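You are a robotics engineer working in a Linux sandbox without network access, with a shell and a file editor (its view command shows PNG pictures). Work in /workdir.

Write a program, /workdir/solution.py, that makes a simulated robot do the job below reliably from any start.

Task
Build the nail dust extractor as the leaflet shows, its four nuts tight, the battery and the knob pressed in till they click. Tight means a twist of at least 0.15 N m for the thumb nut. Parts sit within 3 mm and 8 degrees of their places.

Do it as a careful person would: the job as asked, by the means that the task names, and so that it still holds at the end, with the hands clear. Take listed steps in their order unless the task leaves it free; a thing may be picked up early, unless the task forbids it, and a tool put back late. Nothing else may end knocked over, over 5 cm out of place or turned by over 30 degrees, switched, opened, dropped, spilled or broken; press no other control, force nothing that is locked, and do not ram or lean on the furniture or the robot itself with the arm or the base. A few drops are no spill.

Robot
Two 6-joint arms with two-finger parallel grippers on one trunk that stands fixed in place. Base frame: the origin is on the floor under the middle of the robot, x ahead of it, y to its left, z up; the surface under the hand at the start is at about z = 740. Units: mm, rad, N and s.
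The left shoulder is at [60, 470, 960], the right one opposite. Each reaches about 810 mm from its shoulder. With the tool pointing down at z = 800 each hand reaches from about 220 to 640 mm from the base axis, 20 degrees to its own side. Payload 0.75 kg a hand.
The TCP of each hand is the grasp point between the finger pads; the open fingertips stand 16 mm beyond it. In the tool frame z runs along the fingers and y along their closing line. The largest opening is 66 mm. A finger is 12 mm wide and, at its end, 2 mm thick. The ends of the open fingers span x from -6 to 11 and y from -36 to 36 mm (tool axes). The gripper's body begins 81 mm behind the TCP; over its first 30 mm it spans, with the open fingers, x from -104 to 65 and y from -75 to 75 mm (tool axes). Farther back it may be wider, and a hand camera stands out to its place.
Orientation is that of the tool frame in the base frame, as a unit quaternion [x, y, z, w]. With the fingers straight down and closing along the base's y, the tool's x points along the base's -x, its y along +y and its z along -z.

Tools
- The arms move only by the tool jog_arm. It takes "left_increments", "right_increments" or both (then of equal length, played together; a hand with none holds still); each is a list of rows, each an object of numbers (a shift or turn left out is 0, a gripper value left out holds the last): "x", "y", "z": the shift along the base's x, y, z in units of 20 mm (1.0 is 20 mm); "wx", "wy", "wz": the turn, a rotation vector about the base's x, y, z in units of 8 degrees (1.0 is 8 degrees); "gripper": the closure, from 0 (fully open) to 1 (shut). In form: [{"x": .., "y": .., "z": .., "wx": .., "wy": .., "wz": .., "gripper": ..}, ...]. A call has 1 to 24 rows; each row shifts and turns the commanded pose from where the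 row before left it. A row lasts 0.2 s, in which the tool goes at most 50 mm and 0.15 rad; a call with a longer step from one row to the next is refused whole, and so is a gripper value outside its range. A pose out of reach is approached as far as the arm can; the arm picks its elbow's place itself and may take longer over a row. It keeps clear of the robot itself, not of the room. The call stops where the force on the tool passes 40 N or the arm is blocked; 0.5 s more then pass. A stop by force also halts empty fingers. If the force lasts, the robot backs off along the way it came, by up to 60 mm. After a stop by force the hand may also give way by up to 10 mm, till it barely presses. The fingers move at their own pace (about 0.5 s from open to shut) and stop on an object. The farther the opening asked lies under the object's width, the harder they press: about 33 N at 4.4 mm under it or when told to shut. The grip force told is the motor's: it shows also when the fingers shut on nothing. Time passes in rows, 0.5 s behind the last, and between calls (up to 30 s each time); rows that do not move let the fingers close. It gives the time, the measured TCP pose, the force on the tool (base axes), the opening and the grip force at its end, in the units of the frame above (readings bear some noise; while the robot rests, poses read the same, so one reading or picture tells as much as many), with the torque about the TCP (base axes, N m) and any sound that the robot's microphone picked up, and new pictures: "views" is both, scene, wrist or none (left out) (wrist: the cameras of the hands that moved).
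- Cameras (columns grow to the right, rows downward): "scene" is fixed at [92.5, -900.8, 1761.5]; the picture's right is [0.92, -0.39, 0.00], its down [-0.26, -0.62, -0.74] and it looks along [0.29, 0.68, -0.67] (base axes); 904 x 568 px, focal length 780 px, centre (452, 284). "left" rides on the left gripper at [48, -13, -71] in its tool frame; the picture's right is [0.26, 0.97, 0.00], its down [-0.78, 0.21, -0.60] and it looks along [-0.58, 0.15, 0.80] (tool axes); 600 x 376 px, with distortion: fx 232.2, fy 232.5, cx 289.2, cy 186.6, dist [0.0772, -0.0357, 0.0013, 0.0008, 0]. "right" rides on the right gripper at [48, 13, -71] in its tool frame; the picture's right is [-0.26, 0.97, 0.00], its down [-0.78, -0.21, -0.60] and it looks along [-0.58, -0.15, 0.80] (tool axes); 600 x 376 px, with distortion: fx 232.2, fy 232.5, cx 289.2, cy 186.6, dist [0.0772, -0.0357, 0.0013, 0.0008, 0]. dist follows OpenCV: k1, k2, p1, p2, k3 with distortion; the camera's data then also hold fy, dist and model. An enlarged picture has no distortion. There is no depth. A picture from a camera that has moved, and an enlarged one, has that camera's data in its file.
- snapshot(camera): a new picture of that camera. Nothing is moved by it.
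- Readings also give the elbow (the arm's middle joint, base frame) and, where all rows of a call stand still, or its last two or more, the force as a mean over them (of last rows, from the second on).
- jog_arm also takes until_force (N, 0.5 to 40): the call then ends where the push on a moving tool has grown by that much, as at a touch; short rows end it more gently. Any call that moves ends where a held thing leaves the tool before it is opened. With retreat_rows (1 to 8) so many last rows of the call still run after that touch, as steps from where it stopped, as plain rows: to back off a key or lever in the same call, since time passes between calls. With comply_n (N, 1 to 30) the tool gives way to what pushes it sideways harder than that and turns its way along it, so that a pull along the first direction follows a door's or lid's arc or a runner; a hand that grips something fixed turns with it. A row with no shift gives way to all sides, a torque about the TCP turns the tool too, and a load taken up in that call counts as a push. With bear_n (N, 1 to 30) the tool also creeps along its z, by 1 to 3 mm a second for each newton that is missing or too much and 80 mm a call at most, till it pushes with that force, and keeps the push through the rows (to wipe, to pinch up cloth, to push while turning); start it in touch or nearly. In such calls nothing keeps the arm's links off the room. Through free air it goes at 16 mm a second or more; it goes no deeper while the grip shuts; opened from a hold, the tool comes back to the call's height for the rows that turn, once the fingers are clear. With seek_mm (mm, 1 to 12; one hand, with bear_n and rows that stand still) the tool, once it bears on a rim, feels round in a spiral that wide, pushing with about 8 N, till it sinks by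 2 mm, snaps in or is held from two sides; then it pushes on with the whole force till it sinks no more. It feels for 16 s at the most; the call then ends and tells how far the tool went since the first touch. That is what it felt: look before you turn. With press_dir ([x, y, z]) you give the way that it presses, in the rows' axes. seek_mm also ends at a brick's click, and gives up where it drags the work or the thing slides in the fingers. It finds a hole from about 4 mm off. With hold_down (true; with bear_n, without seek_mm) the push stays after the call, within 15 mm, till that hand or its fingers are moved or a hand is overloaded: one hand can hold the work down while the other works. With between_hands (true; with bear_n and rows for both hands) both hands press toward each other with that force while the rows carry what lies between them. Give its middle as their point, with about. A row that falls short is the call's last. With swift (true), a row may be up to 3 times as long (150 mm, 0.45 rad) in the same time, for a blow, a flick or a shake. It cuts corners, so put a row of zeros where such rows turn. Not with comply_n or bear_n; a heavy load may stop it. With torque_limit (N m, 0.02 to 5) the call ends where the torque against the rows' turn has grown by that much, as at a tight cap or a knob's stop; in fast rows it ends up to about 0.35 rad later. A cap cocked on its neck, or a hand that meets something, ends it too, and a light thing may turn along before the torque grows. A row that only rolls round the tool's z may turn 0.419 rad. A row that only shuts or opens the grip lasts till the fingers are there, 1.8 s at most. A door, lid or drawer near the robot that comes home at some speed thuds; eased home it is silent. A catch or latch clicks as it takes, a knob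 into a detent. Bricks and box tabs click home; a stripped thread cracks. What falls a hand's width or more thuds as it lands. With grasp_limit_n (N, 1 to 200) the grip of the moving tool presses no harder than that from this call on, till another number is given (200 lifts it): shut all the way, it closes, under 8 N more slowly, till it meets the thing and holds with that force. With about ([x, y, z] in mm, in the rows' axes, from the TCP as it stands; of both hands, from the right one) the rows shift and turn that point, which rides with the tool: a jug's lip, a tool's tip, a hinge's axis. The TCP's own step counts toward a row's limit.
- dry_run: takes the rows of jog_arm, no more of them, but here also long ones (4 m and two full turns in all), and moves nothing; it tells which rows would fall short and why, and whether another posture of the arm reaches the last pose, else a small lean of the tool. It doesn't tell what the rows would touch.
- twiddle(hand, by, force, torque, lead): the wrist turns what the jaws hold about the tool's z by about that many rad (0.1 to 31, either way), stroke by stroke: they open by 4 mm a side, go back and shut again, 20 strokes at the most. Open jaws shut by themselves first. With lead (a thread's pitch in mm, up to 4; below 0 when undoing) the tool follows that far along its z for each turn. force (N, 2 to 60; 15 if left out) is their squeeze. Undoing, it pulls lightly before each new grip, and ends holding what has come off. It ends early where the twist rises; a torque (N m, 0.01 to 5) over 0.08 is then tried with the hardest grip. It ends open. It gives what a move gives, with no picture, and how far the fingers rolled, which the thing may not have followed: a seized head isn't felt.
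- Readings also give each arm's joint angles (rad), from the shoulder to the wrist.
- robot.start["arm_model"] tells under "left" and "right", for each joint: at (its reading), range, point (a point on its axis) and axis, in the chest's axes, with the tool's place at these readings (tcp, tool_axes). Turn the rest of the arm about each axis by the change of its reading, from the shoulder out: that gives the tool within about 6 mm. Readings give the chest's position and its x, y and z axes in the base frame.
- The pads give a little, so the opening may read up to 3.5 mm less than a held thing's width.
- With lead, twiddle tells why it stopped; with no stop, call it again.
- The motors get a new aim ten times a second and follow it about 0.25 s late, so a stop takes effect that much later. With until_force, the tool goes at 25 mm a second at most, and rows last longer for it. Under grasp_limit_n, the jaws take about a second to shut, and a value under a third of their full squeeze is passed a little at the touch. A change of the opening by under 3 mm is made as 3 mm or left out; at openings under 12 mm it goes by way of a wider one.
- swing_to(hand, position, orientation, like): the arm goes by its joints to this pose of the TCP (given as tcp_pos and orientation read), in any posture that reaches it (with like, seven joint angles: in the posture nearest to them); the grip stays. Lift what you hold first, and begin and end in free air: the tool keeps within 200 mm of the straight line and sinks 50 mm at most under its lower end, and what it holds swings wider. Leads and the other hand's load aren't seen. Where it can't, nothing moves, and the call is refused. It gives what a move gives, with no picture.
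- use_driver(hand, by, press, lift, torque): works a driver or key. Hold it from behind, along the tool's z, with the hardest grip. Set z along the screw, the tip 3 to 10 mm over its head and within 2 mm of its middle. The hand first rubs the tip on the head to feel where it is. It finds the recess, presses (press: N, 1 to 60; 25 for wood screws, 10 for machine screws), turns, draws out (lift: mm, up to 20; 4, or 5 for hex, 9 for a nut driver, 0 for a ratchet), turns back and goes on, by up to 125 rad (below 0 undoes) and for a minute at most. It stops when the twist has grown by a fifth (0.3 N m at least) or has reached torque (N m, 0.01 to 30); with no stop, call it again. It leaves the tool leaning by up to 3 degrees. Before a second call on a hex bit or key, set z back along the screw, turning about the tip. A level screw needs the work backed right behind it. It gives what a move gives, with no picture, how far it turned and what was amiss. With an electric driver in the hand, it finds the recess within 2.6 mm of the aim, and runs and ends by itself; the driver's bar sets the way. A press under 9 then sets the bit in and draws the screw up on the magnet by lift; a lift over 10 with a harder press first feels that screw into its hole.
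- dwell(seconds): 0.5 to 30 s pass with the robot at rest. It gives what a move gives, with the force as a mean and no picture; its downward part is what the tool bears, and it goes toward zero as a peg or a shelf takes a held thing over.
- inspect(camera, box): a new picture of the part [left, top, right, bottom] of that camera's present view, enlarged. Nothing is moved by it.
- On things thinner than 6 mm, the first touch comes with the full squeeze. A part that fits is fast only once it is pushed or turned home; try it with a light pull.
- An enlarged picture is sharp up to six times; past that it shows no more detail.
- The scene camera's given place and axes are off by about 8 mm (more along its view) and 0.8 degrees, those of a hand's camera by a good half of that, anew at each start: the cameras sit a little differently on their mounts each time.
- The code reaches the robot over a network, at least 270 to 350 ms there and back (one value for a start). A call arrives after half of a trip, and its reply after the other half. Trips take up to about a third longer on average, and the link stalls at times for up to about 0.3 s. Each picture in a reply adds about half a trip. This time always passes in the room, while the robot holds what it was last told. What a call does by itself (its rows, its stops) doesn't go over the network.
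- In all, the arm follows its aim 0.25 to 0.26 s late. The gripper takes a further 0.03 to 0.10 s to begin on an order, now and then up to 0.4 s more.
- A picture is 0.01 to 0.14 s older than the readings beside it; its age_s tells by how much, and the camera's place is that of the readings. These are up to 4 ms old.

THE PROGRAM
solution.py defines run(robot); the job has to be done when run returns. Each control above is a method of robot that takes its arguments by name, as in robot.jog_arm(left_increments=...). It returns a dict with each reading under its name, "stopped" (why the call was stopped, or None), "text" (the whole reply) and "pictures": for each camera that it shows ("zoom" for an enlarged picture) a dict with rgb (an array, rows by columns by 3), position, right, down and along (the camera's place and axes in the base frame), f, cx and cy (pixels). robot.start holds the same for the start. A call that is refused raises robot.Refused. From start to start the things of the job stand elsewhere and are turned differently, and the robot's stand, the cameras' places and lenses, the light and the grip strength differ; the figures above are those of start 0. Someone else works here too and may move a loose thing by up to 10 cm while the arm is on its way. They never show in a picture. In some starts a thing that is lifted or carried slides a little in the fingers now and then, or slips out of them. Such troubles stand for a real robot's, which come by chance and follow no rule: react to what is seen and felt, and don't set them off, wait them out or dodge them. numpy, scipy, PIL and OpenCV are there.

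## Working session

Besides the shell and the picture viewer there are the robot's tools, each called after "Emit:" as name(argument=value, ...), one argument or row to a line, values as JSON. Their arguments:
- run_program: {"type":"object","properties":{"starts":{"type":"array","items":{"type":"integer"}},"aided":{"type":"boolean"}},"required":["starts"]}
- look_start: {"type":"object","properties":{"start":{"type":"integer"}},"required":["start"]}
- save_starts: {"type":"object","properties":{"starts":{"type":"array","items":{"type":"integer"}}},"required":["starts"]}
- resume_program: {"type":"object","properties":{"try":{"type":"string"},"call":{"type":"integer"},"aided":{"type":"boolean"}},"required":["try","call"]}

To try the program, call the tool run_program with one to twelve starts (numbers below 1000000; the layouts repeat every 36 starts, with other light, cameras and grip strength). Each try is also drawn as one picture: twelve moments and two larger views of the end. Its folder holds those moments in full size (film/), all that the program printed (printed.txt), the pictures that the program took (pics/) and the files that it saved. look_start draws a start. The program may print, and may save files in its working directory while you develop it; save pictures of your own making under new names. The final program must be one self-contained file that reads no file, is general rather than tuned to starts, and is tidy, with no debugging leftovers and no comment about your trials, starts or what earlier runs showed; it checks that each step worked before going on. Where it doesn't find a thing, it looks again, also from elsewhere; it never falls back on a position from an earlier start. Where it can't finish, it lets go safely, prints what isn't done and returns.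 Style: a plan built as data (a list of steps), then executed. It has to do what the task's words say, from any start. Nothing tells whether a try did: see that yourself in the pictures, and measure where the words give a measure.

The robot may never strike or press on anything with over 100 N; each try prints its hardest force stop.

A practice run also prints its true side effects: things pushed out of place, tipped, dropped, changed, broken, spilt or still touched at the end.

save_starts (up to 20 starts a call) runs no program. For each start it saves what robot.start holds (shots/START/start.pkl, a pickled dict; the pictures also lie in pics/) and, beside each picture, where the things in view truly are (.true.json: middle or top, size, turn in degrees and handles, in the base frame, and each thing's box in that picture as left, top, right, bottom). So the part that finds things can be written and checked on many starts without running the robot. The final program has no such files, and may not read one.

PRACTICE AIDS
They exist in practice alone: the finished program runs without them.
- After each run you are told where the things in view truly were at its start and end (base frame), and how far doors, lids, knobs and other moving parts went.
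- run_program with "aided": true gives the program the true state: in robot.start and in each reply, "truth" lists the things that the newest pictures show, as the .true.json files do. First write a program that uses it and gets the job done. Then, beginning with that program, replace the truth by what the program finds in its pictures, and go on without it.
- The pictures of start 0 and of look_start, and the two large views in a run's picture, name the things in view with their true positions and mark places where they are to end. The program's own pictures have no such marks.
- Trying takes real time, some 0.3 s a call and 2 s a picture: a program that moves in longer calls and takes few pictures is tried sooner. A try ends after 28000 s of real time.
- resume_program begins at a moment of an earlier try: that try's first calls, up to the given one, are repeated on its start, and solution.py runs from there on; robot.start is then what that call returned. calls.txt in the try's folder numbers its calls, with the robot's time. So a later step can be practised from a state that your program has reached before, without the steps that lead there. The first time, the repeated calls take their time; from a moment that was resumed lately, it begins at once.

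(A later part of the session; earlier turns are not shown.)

Emit:
run_program(
  starts=[15,1,0,13,7,5],
)

```text
start 15: the program ran to its end; ended at 1425 s after 773 calls; force stops 0; side effects: none; picture: runs/029_start15/film.png
truly, at the start (base frame, mm): extractor housing middle [460.0, 200.0, 784.0], turned -90.0 degrees; fan damper middle [270.0, 570.0, 745.0], turned 122.0 degrees; frame spacer middle [277.0, 527.0, 745.0], turned 1.0 degrees; fan damper middle [327.0, 329.0, 745.0], turned 92.0 degrees; frame spacer middle [289.0, 129.0, 745.0], turned -135.0 degrees; fan damper middle [288.0, 697.0, 745.0], turned 179.0 degrees; frame spacer middle [350.0, 470.0, 753.0], turned 80.0 degrees; fan damper middle [301.0, 663.0, 745.0], turned 18.0 degrees; frame spacer middle [291.0, 330.0, 745.0], turned -67.0 degrees; extractor fan middle [482.0, 638.0, 760.0], turned 137.0 degrees; filter frame middle [547.0, 407.0, 759.0], turned -125.0 degrees; filter cassette middle [546.0, -139.0, 758.0], turned -90.0 degrees; filter cassette middle [529.0, -312.0, 750.0], turned 113.0 degrees; extractor grille middle [497.0, -1.0, 763.0], turned 92.0 degrees; wrist rest middle [313.0, -147.0, 763.0], turned 80.0 degrees; thumb nut middle [282.0, 53.0, 747.0], turned 87.0 degrees
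truly, at the end (base frame, mm): extractor housing middle [460.0, 200.0, 784.0], turned -90.0 degrees; extractor fan middle [436.0, 225.0, 770.0], turned 0.0 degrees; filter frame middle [435.0, 225.0, 804.0], turned -90.0 degrees; filter cassette middle [435.0, 252.0, 805.0], turned 90.0 degrees; filter cassette middle [436.0, 199.0, 805.0], turned -90.0 degrees; extractor grille middle [496.0, -2.0, 763.0], turned 92.0 degrees; wrist rest middle [313.0, -147.0, 763.0], turned 80.0 degrees; thumb nut middle [282.0, 53.0, 747.0], turned 87.0 degrees; thumb nut middle [375.0, -31.0, 755.0], turned 163.0 degrees; thumb nut middle [282.0, 295.0, 747.0], turned -176.0 degrees; thumb nut middle [305.0, 189.0, 747.0], turned 177.0 degrees; battery pack middle [444.0, -139.0, 769.0], turned -90.0 degrees; speed knob middle [281.0, -29.0, 748.0], turned 58.0 degrees; fan board middle [450.0, 485.0, 745.0], turned -90.0 degrees
the fan at 0, 0: the housing isn't where it was
the grille at 0, 0: the housing isn't where it was
the grille at 0, 0: no hand can look at 464, 206
the grille at 0, 0: no hand can look at 464, 206
the grille at 0, 0: no hand can look at 464, 206
the grille at 0, 0: no hand can look at 464, 206
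the grille at 0, 0: no hand can look at 464, 206
^^^^^^^^^^^^^^^^
  File "solution.py", line 2329, in do_steps
    w.do(PLAN[i]); del w.bench.real; checkpoint(P,w,'%02d'%(i+1))
    ~~~~^^^^^^^^^
  File "solution.py", line 2036, in do
    raise Trouble("%s failed %d times" % (step, self.TRIES))
<run_path>.Trouble: the grille at 0, 0 failed 6 times

start 1: the program ran to its end; ended at 1006 s after 442 calls; force stops 0; side effects: none; picture: runs/029_start1/film.png
truly, at the start (base frame, mm): extractor housing middle [460.0, 0.0, 784.0], turned -90.0 degrees; fan damper middle [345.0, 295.0, 753.0], turned 14.0 degrees; fan damper middle [442.0, 131.0, 745.0], turned -18.0 degrees; frame spacer middle [331.0, 230.0, 753.0], turned -68.0 degrees; frame spacer middle [316.0, -93.0, 745.0], turned 125.0 degrees; fan damper middle [285.0, 53.0, 745.0], turned 179.0 degrees; frame spacer middle [278.0, 320.0, 745.0], turned 174.0 degrees; extractor fan middle [502.0, 357.0, 760.0], turned -90.0 degrees; filter frame middle [502.0, 213.0, 759.0], turned -90.0 degrees; filter cassette middle [599.0, -377.0, 757.0], turned 95.0 degrees; filter cassette middle [517.0, -519.0, 750.0], turned 105.0 degrees; extractor grille middle [502.0, -223.0, 763.0], turned -90.0 degrees; wrist rest middle [334.0, -447.0, 760.0], turned 10.0 degrees; thumb nut middle [290.0, 100.0, 747.0], turned -83.0 degrees; thumb nut middle [618.0, -102.0, 747.0], turned -64.0 degrees; thumb nut middle [323.0, -269.0, 755.0], turned 77.0 degrees
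truly, at the end (base frame, mm): extractor housing middle [445.0, -7.0, 784.0], turned -87.0 degrees; fan damper middle [469.0, 73.0, 753.0], turned 2.0 degrees; frame spacer middle [521.0, 486.0, 745.0], turned 115.0 degrees; fan damper middle [364.0, 67.0, 753.0], turned -163.0 degrees; frame spacer middle [331.0, 230.0, 753.0], turned -68.0 degrees; fan damper middle [381.0, -42.0, 755.0], turned -102.0 degrees; frame spacer middle [316.0, -93.0, 745.0], turned 125.0 degrees; fan damper middle [475.0, -31.0, 753.0], turned 151.0 degrees; frame spacer middle [278.0, 320.0, 745.0], turned 174.0 degrees; extractor fan middle [502.0, 357.0, 760.0], turned -90.0 degrees; filter frame middle [502.0, 213.0, 759.0], turned -90.0 degrees; filter cassette middle [599.0, -377.0, 757.0], turned 95.0 degrees; filter cassette middle [517.0, -519.0, 750.0], turned 105.0 degrees; extractor grille middle [502.0, -223.0, 763.0], turned -90.0 degrees; wrist rest middle [334.0, -447.0, 760.0], turned 10.0 degrees; thumb nut middle [290.0, 100.0, 747.0], turned -83.0 degrees
the damper at -52, -52: the damper can't be got to its place
the damper at -52, -52: the damper doesn't show in its seat
the damper at -52, -52: the damper can't be got to its place
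the damper at -52, -52: the damper can't be got to its place
the damper at -52, -52: the damper can't be got to its place
the damper at -52, -52: the damper can't be got to its place
^^^^^^^^^^^^
  File "solution.py", line 2329, in do_steps
    w.do(PLAN[i]); del w.bench.real; checkpoint(P,w,'%02d'%(i+1))
    ~~~~^^^^^^^^^
  File "solution.py", line 2036, in do
    raise Trouble("%s failed %d times" % (step, self.TRIES))
<run_path>.Trouble: the damper at -52, -52 failed 6 times

start 0: the program ran to its end; ended at 1942 s after 977 calls; force stops 0; side effects: none; picture: runs/029_start0/film.png
truly, at the start (base frame, mm): extractor housing middle [511.0, 155.0, 784.0], turned -89.0 degrees; fan damper middle [341.0, 471.0, 745.0], turned 39.0 degrees; frame spacer middle [684.0, 294.0, 745.0], turned -134.0 degrees; fan damper middle [413.0, 342.0, 753.0], turned -103.0 degrees; frame spacer middle [642.0, 302.0, 745.0], turned -24.0 degrees; fan damper middle [346.0, 161.0, 745.0], turned 131.0 degrees; frame spacer middle [424.0, 544.0, 753.0], turned -102.0 degrees; fan damper middle [370.0, 283.0, 745.0], turned 19.0 degrees; frame spacer middle [482.0, 359.0, 753.0], turned -69.0 degrees; extractor fan middle [538.0, 620.0, 760.0], turned -126.0 degrees; filter frame middle [563.0, 406.0, 759.0], turned -90.0 degrees; filter cassette middle [494.0, -249.0, 758.0], turned 118.0 degrees; filter cassette middle [683.0, -291.0, 755.0], turned -144.0 degrees; extractor grille middle [566.0, -67.0, 763.0], turned -88.0 degrees; wrist rest middle [355.0, -106.0, 761.0], turned -101.0 degrees; thumb nut middle [445.0, -18.0, 755.0], turned 148.0 degrees
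truly, at the end (base frame, mm): extractor housing middle [510.0, 155.0, 784.0], turned -89.0 degrees; filter frame middle [485.0, 181.0, 804.0], turned -89.0 degrees; filter cassette middle [485.0, 154.0, 805.0], turned -89.0 degrees; filter cassette middle [484.0, 208.0, 805.0], turned -89.0 degrees; extractor grille middle [485.0, 181.0, 823.0], turned -89.0 degrees; wrist rest middle [355.0, -106.0, 761.0], turned -101.0 degrees; thumb nut middle [445.0, -18.0, 755.0], turned 148.0 degrees; thumb nut middle [536.0, 234.0, 825.0], turned -76.0 degrees; thumb nut middle [338.0, 106.0, 747.0], turned 125.0 degrees; battery pack middle [512.0, -185.0, 769.0], turned -88.0 degrees; speed knob middle [519.0, -334.0, 748.0], turned 128.0 degrees; fan board middle [512.0, 478.0, 745.0], turned -90.0 degrees
the fan at 0, 0: the housing isn't where it was
the nut at 52, 52: no hand can look at 509, 161
the nut at 52, 52: no hand can look at 509, 161
the nut at 52, 52: no hand can look at 509, 161
the nut at 52, 52: no hand can look at 509, 161
the nut at 52, 52: no hand can look at 509, 161
the nut at 52, 52: no hand can look at 509, 161
^^^^^^^^^^^^^^^^^
  File "solution.py", line 2329, in do_steps
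    w.do(PLAN[i]); del w.bench.real; checkpoint(P,w,'%02d'%(i+1))
    ~~~~^^^^^^^^^
  File "solution.py", line 2036, in do
    raise Trouble("%s failed %d times" % (step, self.TRIES))
<run_path>.Trouble: the nut at 52, 52 failed 6 times

start 13: the program ran to its end; ended at 132 s after 71 calls; force stops 0; side effects: none; picture: runs/029_start13/film.png
truly, at the start (base frame, mm): extractor housing middle [460.0, 200.0, 784.0], turned -90.0 degrees; fan damper middle [343.0, 660.0, 745.0], turned -19.0 degrees; frame spacer middle [400.0, 644.0, 745.0], turned -99.0 degrees; fan damper middle [308.0, 294.0, 745.0], turned 78.0 degrees; frame spacer middle [385.0, 386.0, 753.0], turned 143.0 degrees; fan damper middle [289.0, 679.0, 745.0], turned -30.0 degrees; frame spacer middle [312.0, 543.0, 753.0], turned -71.0 degrees; fan damper middle [266.0, 348.0, 745.0], turned -136.0 degrees; frame spacer middle [291.0, 146.0, 745.0], turned 172.0 degrees; extractor fan middle [530.0, 566.0, 760.0], turned 54.0 degrees; filter frame middle [487.0, 402.0, 759.0], turned -89.0 degrees; filter cassette middle [486.0, -246.0, 755.0], turned 90.0 degrees; filter cassette middle [619.0, -225.0, 755.0], turned 76.0 degrees; extractor grille middle [549.0, -25.0, 763.0], turned 171.0 degrees; wrist rest middle [308.0, -137.0, 763.0], turned 90.0 degrees; thumb nut middle [264.0, 101.0, 747.0], turned 149.0 degrees
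truly, at the end (base frame, mm): extractor housing middle [460.0, 200.0, 784.0], turned -90.0 degrees; fan damper middle [343.0, 660.0, 745.0], turned -19.0 degrees; frame spacer middle [400.0, 644.0, 745.0], turned -99.0 degrees; fan damper middle [308.0, 294.0, 745.0], turned 78.0 degrees; frame spacer middle [385.0, 386.0, 753.0], turned 143.0 degrees; fan damper middle [289.0, 679.0, 745.0], turned -30.0 degrees; frame spacer middle [312.0, 543.0, 753.0], turned -71.0 degrees; fan damper middle [266.0, 348.0, 745.0], turned -136.0 degrees; frame spacer middle [291.0, 146.0, 745.0], turned 172.0 degrees; extractor fan middle [530.0, 566.0, 760.0], turned 54.0 degrees; filter frame middle [487.0, 402.0, 759.0], turned -89.0 degrees; filter cassette middle [486.0, -246.0, 755.0], turned 90.0 degrees; filter cassette middle [619.0, -225.0, 755.0], turned 76.0 degrees; extractor grille middle [549.0, -25.0, 763.0], turned 171.0 degrees; wrist rest middle [308.0, -137.0, 763.0], turned 90.0 degrees; thumb nut middle [264.0, 101.0, 747.0], turned 149.0 degrees
(arm.chain.shoulder * [0, 0.9, 0] + [320, 0, 1020]))
    ~~~~~~~^^^^^^^^^^^^^^^^^^^^^^^^^^^^^^^^^^^^^^^^^^^^^^^^^^^^^^^^^^^^^^^^^^^
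  File "solution.py", line 1142, in go
    raise Trouble("there is no free way for the %s hand" % arm.side)
<run_path>.Trouble: there is no free way for the right hand

start 7: the program ran to its end; ended at 1639 s after 885 calls; force stops 0; side effects: none; picture: runs/029_start7/film.png
truly, at the start (base frame, mm): extractor housing middle [460.0, 0.0, 784.0], turned -90.0 degrees; fan damper middle [586.0, 190.0, 747.0], turned 92.0 degrees; frame spacer middle [375.0, 270.0, 753.0], turned 168.0 degrees; fan damper middle [480.0, 427.0, 753.0], turned -137.0 degrees; frame spacer middle [262.0, 419.0, 745.0], turned 93.0 degrees; fan damper middle [370.0, 153.0, 753.0], turned -71.0 degrees; frame spacer middle [314.0, 213.0, 753.0], turned -81.0 degrees; fan damper middle [275.0, 373.0, 745.0], turned -41.0 degrees; frame spacer middle [375.0, 501.0, 745.0], turned 141.0 degrees; extractor fan middle [539.0, 337.0, 760.0], turned -3.0 degrees; filter frame middle [495.0, 189.0, 759.0], turned -178.0 degrees; filter cassette middle [486.0, -486.0, 750.0], turned -124.0 degrees; filter cassette middle [574.0, -462.0, 755.0], turned 160.0 degrees; extractor grille middle [502.0, -223.0, 763.0], turned -90.0 degrees; wrist rest middle [346.0, -427.0, 763.0], turned 66.0 degrees; thumb nut middle [607.0, -76.0, 747.0], turned 176.0 degrees
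truly, at the end (base frame, mm): extractor housing middle [446.0, -7.0, 784.0], turned -87.0 degrees; frame spacer middle [475.0, -31.0, 788.0], turned 54.0 degrees; extractor fan middle [420.0, 18.0, 770.0], turned 3.0 degrees; filter frame middle [419.0, 17.0, 804.0], turned -87.0 degrees; filter cassette middle [418.0, 44.0, 805.0], turned 93.0 degrees; filter cassette middle [421.0, -9.0, 805.0], turned -87.0 degrees; extractor grille middle [502.0, -223.0, 763.0], turned -90.0 degrees; wrist rest middle [346.0, -427.0, 763.0], turned 66.0 degrees; thumb nut middle [607.0, -76.0, 747.0], turned 176.0 degrees; thumb nut middle [706.0, -321.0, 747.0], turned -96.0 degrees; thumb nut middle [309.0, -55.0, 747.0], turned 73.0 degrees; thumb nut middle [275.0, -318.0, 747.0], turned 171.0 degrees; battery pack middle [444.0, -339.0, 769.0], turned -90.0 degrees; speed knob middle [368.0, -148.0, 756.0], turned 81.0 degrees; fan board middle [441.0, 288.0, 745.0], turned -88.0 degrees; grille board middle [450.0, -285.0, 748.0], turned -90.0 degrees
the cassette at 0, 27: there is no free way for the right hand
the cassette at 0, 27: the cassette doesn't show in its seat
the grille at 0, 0: no hand can look at 431, -25
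the grille at 0, 0: no hand can look at 431, -25
the grille at 0, 0: no hand can look at 431, -25
the grille at 0, 0: no hand can look at 431, -25
the grille at 0, 0: no hand can look at 431, -25
the grille at 0, 0: no hand can look at 431, -25
^^^^^^^^^^^^^^^^
  File "solution.py", line 2329, in do_steps
    w.do(PLAN[i]); del w.bench.real; checkpoint(P,w,'%02d'%(i+1))
    ~~~~^^^^^^^^^
  File "solution.py", line 2036, in do
    raise Trouble("%s failed %d times" % (step, self.TRIES))
<run_path>.Trouble: the grille at 0, 0 failed 6 times

start 5: the program ran to its end; ended at 1859 s after 947 calls; force stops 0; side effects: none; picture: runs/029_start5/film.png
truly, at the start (base frame, mm): extractor housing middle [506.0, 42.0, 784.0], turned -91.0 degrees; frame spacer middle [415.0, 510.0, 745.0], turned -34.0 degrees; fan damper middle [363.0, 165.0, 745.0], turned -96.0 degrees; frame spacer middle [323.0, 287.0, 745.0], turned -123.0 degrees; fan damper middle [334.0, 22.0, 745.0], turned 41.0 degrees; fan damper middle [347.0, 70.0, 745.0], turned 46.0 degrees; frame spacer middle [396.0, 431.0, 753.0], turned 66.0 degrees; extractor fan middle [547.0, 470.0, 760.0], turned 152.0 degrees; filter frame middle [549.0, 270.0, 759.0], turned -89.0 degrees; filter cassette middle [731.0, -327.0, 750.0], turned -47.0 degrees; filter cassette middle [518.0, -367.0, 758.0], turned 149.0 degrees; extractor grille middle [552.0, -173.0, 763.0], turned -90.0 degrees; wrist rest middle [367.0, -313.0, 763.0], turned -123.0 degrees; thumb nut middle [375.0, -106.0, 755.0], turned 4.0 degrees; thumb nut middle [626.0, -296.0, 755.0], turned -65.0 degrees; thumb nut middle [311.0, -155.0, 747.0], turned -1.0 degrees
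truly, at the end (base frame, mm): extractor housing middle [505.0, 43.0, 784.0], turned -91.0 degrees; extractor fan middle [481.0, 69.0, 770.0], turned 89.0 degrees; filter frame middle [480.0, 70.0, 804.0], turned -91.0 degrees; filter cassette middle [481.0, 97.0, 805.0], turned 89.0 degrees; filter cassette middle [481.0, 43.0, 805.0], turned 89.0 degrees; extractor grille middle [480.0, 70.0, 823.0], turned -91.0 degrees; wrist rest middle [367.0, -313.0, 763.0], turned -123.0 degrees; thumb nut middle [375.0, -106.0, 755.0], turned 4.0 degrees; thumb nut middle [626.0, -296.0, 755.0], turned -65.0 degrees; thumb nut middle [311.0, -155.0, 747.0], turned -1.0 degrees; thumb nut middle [534.0, 121.0, 825.0], turned 178.0 degrees; battery pack middle [494.0, -289.0, 769.0], turned -90.0 degrees; speed knob middle [314.0, -199.0, 748.0], turned 25.0 degrees; fan board middle [496.0, 341.0, 745.0], turned -89.0 degrees; grille board middle [500.0, -235.0, 748.0], turned -90.0 degrees
the spacer at -52, 52: the spacer isn't where it was
the cassette at 0, 27: something is in the way of the left hand
the cassette at 0, 27: something is in the way of the left hand
the nut at 52, 52: no hand can look at 509, 48
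the nut at 52, 52: no hand can look at 509, 48
the nut at 52, 52: no hand can look at 509, 48
the nut at 52, 52: no hand can look at 509, 48
the nut at 52, 52: no hand can look at 509, 48
the nut at 52, 52: no hand can look at 509, 48
^^^^^^^^^^^^^^^^^
  File "solution.py", line 2329, in do_steps
    w.do(PLAN[i]); del w.bench.real; checkpoint(P,w,'%02d'%(i+1))
    ~~~~^^^^^^^^^
  File "solution.py", line 2036, in do
    raise Trouble("%s failed %d times" % (step, self.TRIES))
<run_path>.Trouble: the nut at 52, 52 failed 6 times
```

```bash
cd /workdir; for s in 15; do echo "=== $s"; grep -v '^   fit\|^ EX\|TEXT' runs/029_start$s/log.txt | cut -c1-200 | head -120; done; tail -30 runs/029_start13/log.txt | cut -c1-200
```

```text
=== 15
CK 00 call 238 t 560.0
housing [439.1 231.4 740.5] 0.7437014446679338 props 5 things 20
STEP 0 the damper at 52, 52 call 238 real 297 cpu 75
 TAKE damper [268.3 573.1 741.1] tilt 0 left lean 0->0 cost 0.0  True call 238
   gap 14.5 8.4
   housing q0.66 252 [-0.4  0.4  0.2  0.  -0.   0. ]
   insert True over -3.2 err [-0.7  0.1  0.3 -0.5  0.6  0.1] push -0.1 call 267
   sighted q0.72 54 [-0.4  0.2  0.3 -0.1 -0.4 -0. ] call 271
CK 01 call 271 t 607.4
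STEP 1 the damper at 52, -52 call 271 real 317 cpu 76
 TAKE damper [297.3 666.9 741.6] tilt 0 left lean 0->0 cost 0.0  True call 271
   gap 14.3 7.5
   housing q0.73 326 [ 0.3  0.2 -0.1  0.1  0.   0.1]
   insert True over -2.7 err [-0.1 -0.3  0.3 -0.7  0.8  0.2] push -0.4 call 299
   sighted q0.86 46 [-0.1  0.4 -0.4 -0.1 -0.  -0. ] call 303
CK 02 call 303 t 659.9
STEP 2 the damper at -52, 52 call 303 real 338 cpu 77
 TAKE damper [284.2 700.6 741.6] tilt 0 left lean 0->0 cost 0.0  True call 303
   gap 14.0 8.0
   housing q0.63 358 [ 0.1 -0.  -0.2 -0.  -0.  -0.1]
   insert True over -2.3 err [-0.   0.1  1.8 -0.3  0.6  0. ] push 0.7 call 331
   sighted q0.87 40 [-0.5 -0.2 -0.5  0.  -0.1 -0. ] call 335
CK 03 call 335 t 712.1
STEP 3 the damper at -52, -52 call 335 real 357 cpu 78
 TAKE damper [330.  332.8 741.2] tilt 0 left lean 5->5 cost 0.4  True call 335
   gap 14.5 7.6
   housing q0.77 427 [ 0.3 -0.  -0.1  0.   0.   0.1]
   insert True over -2.6 err [-0.3 -0.1  1.  -0.4  0.4  0. ] push 0.9 call 365
   sighted q0.88 45 [ 0.3  0.4 -0.4 -0.1  0.  -0. ] call 369
CK 04 call 369 t 765.9
STEP 4 the fan at 0, 0 call 369 real 383 cpu 80
 TAKE fan [479.  643.3 749. ] tilt 5 left lean 5->0 cost 0.1  True call 369
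   gap 39.1 30.4
 TROUBLE the housing isn't where it was call 385
 RECOVER call 385
 TROUBLE the fan  call 399
   MOVE_HOUSING q0.79 [-0.3  0.2 -0.3  0.   0.  -0. ]
 TAKE fan [478.2 644.3 749.3] tilt 5 left lean 5->0 cost 0.2  True call 405
   gap 38.2 29.9
   housing q0.47 11 [ 0.6  0.  -0.   0.   0.   0. ]
   insert True over -0.3 err [-0.6 -0.5 -6.1  0.   1.1 -0.1] push 11.5 call 447
   sighted q0.90 318 [ 0.2 -0.5  0.3  0.  -0.   0.1] call 451
CK 05 call 451 t 905.5
STEP 5 the spacer at 52, 52 call 451 real 451 cpu 82
 TAKE spacer [293.8 332.8 741. ] tilt 0 left lean 0->0 cost 0.0  True call 451
   gap 10.8 13.7
   housing q0.70 196 [ 0.1  0.3  0.  -0.  -0.   0.1]
   insert True over -2.8 err [-0.1 -0.  -0.8  0.2  0.6 -0.5] push 0.5 call 477
   sighted q0.80 43 [ 0.   0.5 -0.1  0.2 -0.  -0. ] call 481
CK 06 call 481 t 947.9
STEP 6 the spacer at 52, -52 call 481 real 472 cpu 83
 TAKE spacer [349.8 474.4 749.5] tilt 0 left lean 0->0 cost 0.0  True call 481
   gap 11.0 13.4
   housing q0.77 285 [ 0.6  0.2 -0.1  0.1 -0.   0.1]
   insert True over -2.2 err [-0.8  0.3 -0.1 -0.2  1.   0.1] push 0.5 call 508
   sighted q0.87 37 [ 0.2 -0.4  0.2  0.   0.  -0. ] call 512
CK 07 call 512 t 992.0
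STEP 7 the spacer at -52, 52 call 512 real 493 cpu 83
 TAKE spacer [276.  529.9 741.2] tilt 0 left lean 0->0 cost 0.0  True call 512
   gap 11.3 13.5
   housing q0.71 292 [ 0.2 -0.1 -0.2 -0.  -0.  -0. ]
   insert True over -4.0 err [-0.2 -0.1  0.6 -0.4  0.9  0.1] push 0.3 call 544
   sighted q0.86 38 [-0.1 -0.5  0.2  0.1 -0.  -0. ] call 548
CK 08 call 548 t 1044.5
STEP 8 the spacer at -52, -52 call 548 real 518 cpu 84
 TAKE spacer [295.5 131.9 740.2] tilt 0 left lean 0->0 cost 0.0  True call 548
   gap 11.0 12.9
   housing q0.76 307 [ 0.8 -0.4 -0.2  0.   0.   0.1]
   insert True over -2.6 err [-0.7 -0.3 -1.1 -0.3  0.7  0.1] push 0.6 call 573
   sighted q0.87 36 [ 0.1  0.4 -0.1 -0.1  0.   0. ] call 577
CK 09 call 577 t 1084.1
STEP 9 the frame at 0, 0 call 577 real 535 cpu 84
 TAKE frame [548.3 414.3 748.7] tilt 0 left lean 0->0 cost 0.1  True call 577
   gap 16.1 30.2
   housing q0.69 174 [ 0.1 -0.   0.2  0.  -0.   0.1]
   insert True over -0.3 err [ 0.4 -0.2 -4.9 -0.7  0.8  0. ] push 7.9 call 609
   sighted q0.88 205 [-0.3  0.1 -0.6  0.2 -0.2  0. ] call 613
CK 10 call 613 t 1135.5
STEP 10 the cassette at 0, 27 call 613 real 578 cpu 86
 TAKE cassette [ 554.9 -131.8  751.4] tilt 0 right lean 5->5 cost 1.9  [339.5   5.8 748. ] call 613
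   gap 35.2 14.1
 TROUBLE the cassette  call 636
 TAKE cassette [337.2   7.3 747.8] tilt 0 left lean 0->0 cost 0.2  True call 640
   gap 35.2 14.5
   housing q0.68 191 [-0.2  0.  -0.   0.  -0.1  0. ]
   insert True over 1.6 err [-0.9 -0.1 -3.3 -0.4  0.7 -0. ] push 7.7 call 670
   sighted q0.73 155 [0.2 0.1 1.  0.  0.9 0.4] call 674
CK 11 call 674 t 1244.6
STEP 11 the cassette at 0, -27 call 674 real 639 cpu 89
 TAKE cassette [ 540.  -304.7  742.1] tilt 0 right lean 0->0 cost 1.6  [339.5   5.8 748. ] call 674
   gap 35.2 13.4
 TROUBLE the cassette  call 698
 TAKE cassette [337.4   7.1 748.2] tilt 0 left lean 0->0 cost 0.2  True call 702
   gap 35.2 14.6
   housing q0.83 200 [ 0.1 -0.3 -0.1  0.  -0.   0.1]
   insert True over 2.3 err [-0.9  0.4 -8.4 -0.4  0.6  0.3] push 13.6 call 733
   sighted q0.76 175 [ 0.7 -0.3  0.6  0.1  0.3  0.2] call 737
CK 12 call 737 t 1355.5
STEP 12 the grille at 0, 0 call 737 real 722 cpu 93
 TAKE grille [503.5   5.4 758.2] tilt 0 left lean 15->15 cost 1.0  True call 737
   gap 15.0 30.0
 TROUBLE the housing isn't where it was call 752
 RECOVER call 752
 TROUBLE the grille  call 766
 TROUBLE no hand can look at 464, 206 call 766
 RECOVER call 766
 TROUBLE no hand can look at 464, 206 call 767
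 RECOVER call 767
 TROUBLE no hand can look at 464, 206 call 768
 RECOVER call 768
 TROUBLE no hand can look at 464, 206 call 769
 RECOVER call 769
 TROUBLE no hand can look at 464, 206 call 770
 TROUBLE the grille at 0, 0 failed 6 times call 770
END real 754 cpu 98
Traceback (most recent call last):
  File "solution.py", line 2265, in run
    try: main(PX)
         ~~~~^^^^
  File "solution.py", line 2337, in main
 TROUBLE there is no free way for the right hand call 71
Traceback (most recent call last):
  File "solution.py", line 2265, in run
    try: main(PX)
         ~~~~^^^^
  File "solution.py", line 2334, in main
    w=Builder(P); w.prepare(); checkpoint(P,w,'00'); TRACE[0]=1
                  ~~~~~~~~~^^
  File "solution.py", line 2022, in prepare
    self.finder.survey()
    ~~~~~~~~~~~~~~~~~~^^
  File "solution.py", line 1464, in survey
    views = list(sweep(bench, work_space(bench, 15), 50))
  File "solution.py", line 1300, in sweep
    bench.travel(arm, tool)
    ~~~~~~~~~~~~^^^^^^^^^^^
  File "solution.py", line 1134, in travel
    self.park(other)
    ~~~~~~~~~^^^^^^^
  File "solution.py", line 1150, in park
    self.go(arm, hand_pose(arm.chain.shoulder * [0, 0.9, 0] + [320, 0, 1020]))
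    ~~~~~~~^^^^^^^^^^^^^^^^^^^^^^^^^^^^^^^^^^^^^^^^^^^^^^^^^^^^^^^^^^^^^^^^^^^
  File "solution.py", line 1142, in go
    raise Trouble("there is no free way for the %s hand" % arm.side)
<run_path>.Trouble: there is no free way for the right hand
```

```bash
cd /workdir && cat out/p8.txt | cut -c1-170
```

```text
16 damper [661.3 112.1 740.3] shift [0. 0. 0.] 236
   -12.8 left [180. -30. -20.] 0 36 [-24.   37.4 -60.3] -12.8 7.4 [94. 60. 67.]
   -13.1 left [290.  45. -10.] 0 46 [  8.  -37.4 -72.9] -13.1 7.6 [ 91. 107.  61.]
   -14.8 left [300.  50.   0.] 0 50 [ 12.  -76.  -83.9] -14.8 2.8 [ 54. 101.  64.]
16 damper [661.3 112.1 740.3] shift [-24.5  20.6   0. ] 236
   -11.7 left [150. -40. -20.] 0 44 [-30.   49.6 -83.5] -11.7 -9.7 [ 70. 106.  71.]
   -13.1 left [150. -35. -10.] 0 36 [ -66.   24. -100.] -13.1 7.4 [ 50. 129.  63.]
   -17.6 left [140. -35.   0.] 0 35 [-30.  76. -81.] -17.6 7.8 [48. 65. 65.]
16 damper [661.3 112.1 740.3] shift [-37.6  13.7   0. ] 236
   -1.5 left [340.  35.  20.] 0 40 [ 67. -24. -72.] -1.5 7.4 [ 66. 112.  46.]
   -7.3 left [150. -35. -10.] 0 36 [ -66.   24. -100.] -7.3 7.4 [ 50. 129.  63.]
   -13.0 left [330.  35.   0.] 0 35 [ 30. -76. -81.] -13.0 7.8 [56. 42. 69.]
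16 damper [661.3 112.1 740.3] shift [-38.   0.   0.] 236
   -0.0 left [340.  35.  20.] 0 40 [ 67. -24. -72.] -0.0 7.4 [ 66. 112.  46.]
   -6.5 left [150. -35. -10.] 0 36 [-30.   69.4 -82.3] -6.5 7.4 [57. 70. 76.]
   -13.0 left [330.  35.   0.] 0 35 [ 30. -76. -81.] -13.0 7.8 [56. 42. 69.]
16 damper [661.3 112.1 740.3] shift [-35.7 -13.    0. ] 236
   2.0 left [340.  35.  20.] 0 40 [ -75.  -24. -146.] 2.0 7.4 [146. 109. 185.]
   -6.5 left [150. -35. -10.] 0 36 [-30.   56.2 -84.8] -6.5 7.4 [63. 82. 76.]
   -9.5 left [300.  50.   0.] 0 50 [ 67.  -6. -72.] -9.5 2.8 [102. 159.  14.]
16 damper [661.3 112.1 740.3] shift [-18.4 -15.4   0. ] 236
   -3.3 left [340.  35.  20.] 0 40 [ 55. -24. -59.] -3.3 7.4 [ 80. 102.  43.]
   -8.4 left [290.  45. -10.] 0 46 [ -6.  -76.  -83.9] -8.4 7.6 [56. 87. 74.]
   -9.5 left [300.  50.   0.] 0 50 [ 67.  -6. -72.] -9.5 2.8 [102. 159.  14.]
16 damper [661.3 112.1 740.3] shift [-60.   0.   0.] 236
   2.0 left [ 0. 30. 20.] 0 36 [ -75.  -24. -146.] 2.0 7.4 [149. 102. 186.]
   2.0 left [ 0. 35. 10.] 0 36 [ -75.  -24. -146.] 2.0 7.6 [132.  74. 186.]
   2.0 left [330.  35.   0.] 0 35 [ -75.  -24. -146.] 2.0 7.8 [124.  63. 183.]
16 damper [661.3 112.1 740.3] shift [-80.   0.   0.] 236
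   2.0 left [ 0. 30. 20.] 0 36 [ -75.  -24. -146.] 2.0 7.4 [149. 102. 186.]
   2.0 left [ 0. 35. 10.] 0 36 [ -75.  -24. -146.] 2.0 7.6 [132.  74. 186.]
   2.0 left [330.  35.   0.] 0 35 [ -75.  -24. -146.] 2.0 7.8 [124.  63. 183.]
25 damper [647.3  64.6 738.5] shift [0. 0. 0.] 116
   -19.3 left [290.  50. -10.] 0 51 [ -7.3 -37.4 -59.4] -19.3 0.2 [95. 88. 59.]
   -21.5 left [330.  50.  20.] 0 53 [ 23.3 -37.3 -50. ] -21.5 -3.8 [91. 87. 41.]
   -23.4 left [310.  50.   0.] 0 50 [  3.  -37.4 -64.8] -23.4 2.5 [90. 86. 58.]
25 damper [647.3  64.6 738.5] shift [-24.5  20.6   0. ] 116
   -15.4 left [180. -35. -20.] 0 40 [-30.    9.9 -83.5] -15.4 1.7 [74. 88. 67.]
   -20.3 left [160. -40. -10.] 0 41 [-30.   23.1 -83.5] -20.3 -5.1 [70. 90. 62.]
   -23.8 left [150. -40.   0.] 0 40 [-27.5  38.  -81. ] -23.8 -2.2 [64. 74. 59.]
25 damper [647.3  64.6 738.5] shift [-24.4   8.9   0. ] 116
   -15.4 left [180. -35. -20.] 0 40 [-30.    9.9 -83.5] -15.4 1.7 [74. 88. 67.]
   -20.3 left [160. -40. -10.] 0 41 [-30.   23.1 -83.5] -20.3 -5.1 [70. 90. 62.]
   -22.2 left [310.  45.   0.] 0 45 [ 30.  -69.4 -82.3] -22.2 7.5 [48. 86. 56.]
25 damper [647.3  64.6 738.5] shift [-26.   0.   0.] 116
   -12.4 left [340.  40.  20.] 0 44 [ 30.  -36.3 -81. ] -12.4 7.1 [76. 92. 70.]
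   -13.9 left [290.  50. -10.] 0 51 [ 12.  -76.  -83.9] -13.9 0.2 [47. 98. 55.]
   -21.9 left [310.  50.   0.] 0 50 [ 15. -57. -81.] -21.9 2.5 [62. 89. 59.]
25 damper [647.3  64.6 738.5] shift [-24.4  -8.9   0. ] 116
   -9.3 left [340.  40.  20.] 0 44 [ 30.  -36.3 -81. ] -9.3 7.1 [76. 92. 70.]
   -13.8 left [290.  50. -10.] 0 51 [ -6.  -76.  -83.9] -13.8 0.2 [51. 87. 69.]
   -18.8 left [310.  45.   0.] 0 45 [ 24.  -76.  -83.9] -18.8 7.5 [45. 79. 62.]
25 damper [647.3  64.6 738.5] shift [-26.  -21.9   0. ] 116
   -6.8 left [330.  50.  20.] 0 53 [ 18.  -76.  -86.8] -6.8 -3.8 [50. 83. 76.]
   -7.6 left [290.  50. -10.] 0 51 [ 67.  12. -72.] -7.6 0.2 [117. 164.  15.]
   -12.8 left [310.  50.   0.] 0 50 [ 12.  -76.  -83.9] -12.8 2.5 [47. 77. 63.]
25 damper [647.3  64.6 738.5] shift [-60.   0.   0.] 116
   -0.3 left [340.  40.  20.] 0 44 [ 30. -76. -81.] -0.3 7.1 [55. 60. 81.]
   -4.7 left [340.  40.  10.] 0 41 [ 30.  -76.  -86.8] -4.7 7.3 [50. 42. 77.]
   -9.5 left [340.  45.   0.] 0 45 [ 57. -24. -86.] -9.5 7.5 [47. 79. 40.]
25 damper [647.3  64.6 738.5] shift [-80.   0.   0.] 116
   2.0 left [ 0. 35. 20.] 0 40 [ -75.  -24. -146.] 2.0 7.1 [130.  97. 184.]
   2.0 left [340.  40.  10.] 0 41 [ -75.  -24. -146.] 2.0 7.3 [117.  83. 182.]
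   -5.1 left [340.  45.   0.] 0 45 [  30.  -76. -110.] -5.1 7.5 [31. 29. 76.]
27 spacer [637.2  87.6 741.5] shift [0. 0. 0.] 389
   -2.6 left [330.  35.  20.] 0 40 [ 15.7 -34.7 -44.7] -2.6 8.6 [111. 105.  58.]
   -4.3 left [300.  40.   0.] 0 40 [-12.  -35.9 -59.4] -4.3 9.0 [110. 104.  74.]
   -5.3 left [320.  35.  10.] 0 36 [  8.2 -35.8 -54. ] -5.3 8.8 [109. 103.  66.]
27 spacer [637.2  87.6 741.5] shift [-30.6  25.7   0. ] 389
   -0.5 left [160. -30. -20.] 0 36 [-27.5  38.  -81. ] -0.5 8.6 [ 84. 116.  83.]
   -3.6 left [150. -30. -10.] 0 31 [-27.5  38.  -81. ] -3.6 8.8 [ 81. 113.  80.]
   -10.7 left [140. -30.   0.] 0 30 [-30.  76. -81.] -10.7 9.0 [51. 83. 73.]
27 spacer [637.2  87.6 741.5] shift [-33.8  12.3   0. ] 389
   1.5 left [340.  30.  20.] 0 36 [ 55. -24. -59.] 1.5 8.6 [ 82. 123.  51.]
   -2.9 left [150. -30. -10.] 0 31 [-30.   36.3 -83.5] -2.9 8.8 [ 79. 116.  80.]
   -5.8 left [300.  40.   0.] 0 40 [ 12.  -76.  -83.9] -5.8 9.0 [ 58. 114.  78.]
27 spacer [637.2  87.6 741.5] shift [-34.   0.   0.] 389
   2.0 left [330.  35.  20.] 0 40 [ -75.  -24. -146.] 2.0 8.6 [152. 133. 185.]
   0.9 left [340.  30.  10.] 0 31 [ 30.  -49.6 -81. ] 0.9 8.8 [78. 87. 84.]
   -3.2 left [300.  40.   0.] 0 40 [ 64.   12.  -68.8] -3.2 9.0 [120. 184.  33.]
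27 spacer [637.2  87.6 741.5] shift [-33.8 -12.3   0. ] 389
   2.0 left [180. -25. -20.] 0 32 [ -75.  -24. -146.] 2.0 8.6 [ 27. 169. 105.]
   1.7 left [320.  35.  10.] 0 36 [ 30. -76. -81.] 1.7 8.8 [ 58. 100.  81.]
   -1.6 left [310.  35.   0.] 0 35 [ 18.  -76.  -86.8] -1.6 9.0 [56. 96. 82.]
27 spacer [637.2  87.6 741.5] shift [-13.8 -11.6   0. ] 389
   2.0 left [330.  35.  20.] 0 40 [ -75.  -24. -146.] 2.0 8.6 [152. 133. 185.]
   1.4 left [110. -30.  10.] 0 31 [ 15.   69.7 -81. ] 1.4 8.8 [68. 92. 85.]
   -1.6 left [310.  35.   0.] 0 35 [ 18.  -76.  -86.8] -1.6 9.0 [56. 96. 82.]
27 spacer [637.2  87.6 741.5] shift [-60.   0.   0.] 389
   2.0 left [ 0. 25. 20.] 0 32 [ -75.  -24. -146.] 2.0 8.6 [163. 124. 187.]
   2.0 left [150. -30. -10.] 0 31 [ -75.  -24. -146.] 2.0 8.8 [ 59. 209. 102.]
   -0.6 left [340.  35.   0.] 0 35 [ 57. -24. -86.] -0.6 9.0 [ 56. 104.  59.]
27 spacer [637.2  87.6 741.5] shift [-80.   0.   0.] 389
   2.0 left [ 0. 25. 20.] 0 32 [ -75.  -24. -146.] 2.0 8.6 [163. 124. 187.]
   2.0 left [ 0. 35. 10.] 0 36 [ -75.  -24. -146.] 2.0 8.8 [131.  96. 187.]
   2.0 left [140. -30.   0.] 0 30 [ -75.  -24. -146.] 2.0 9.0 [ 60. 206. 106.]
```

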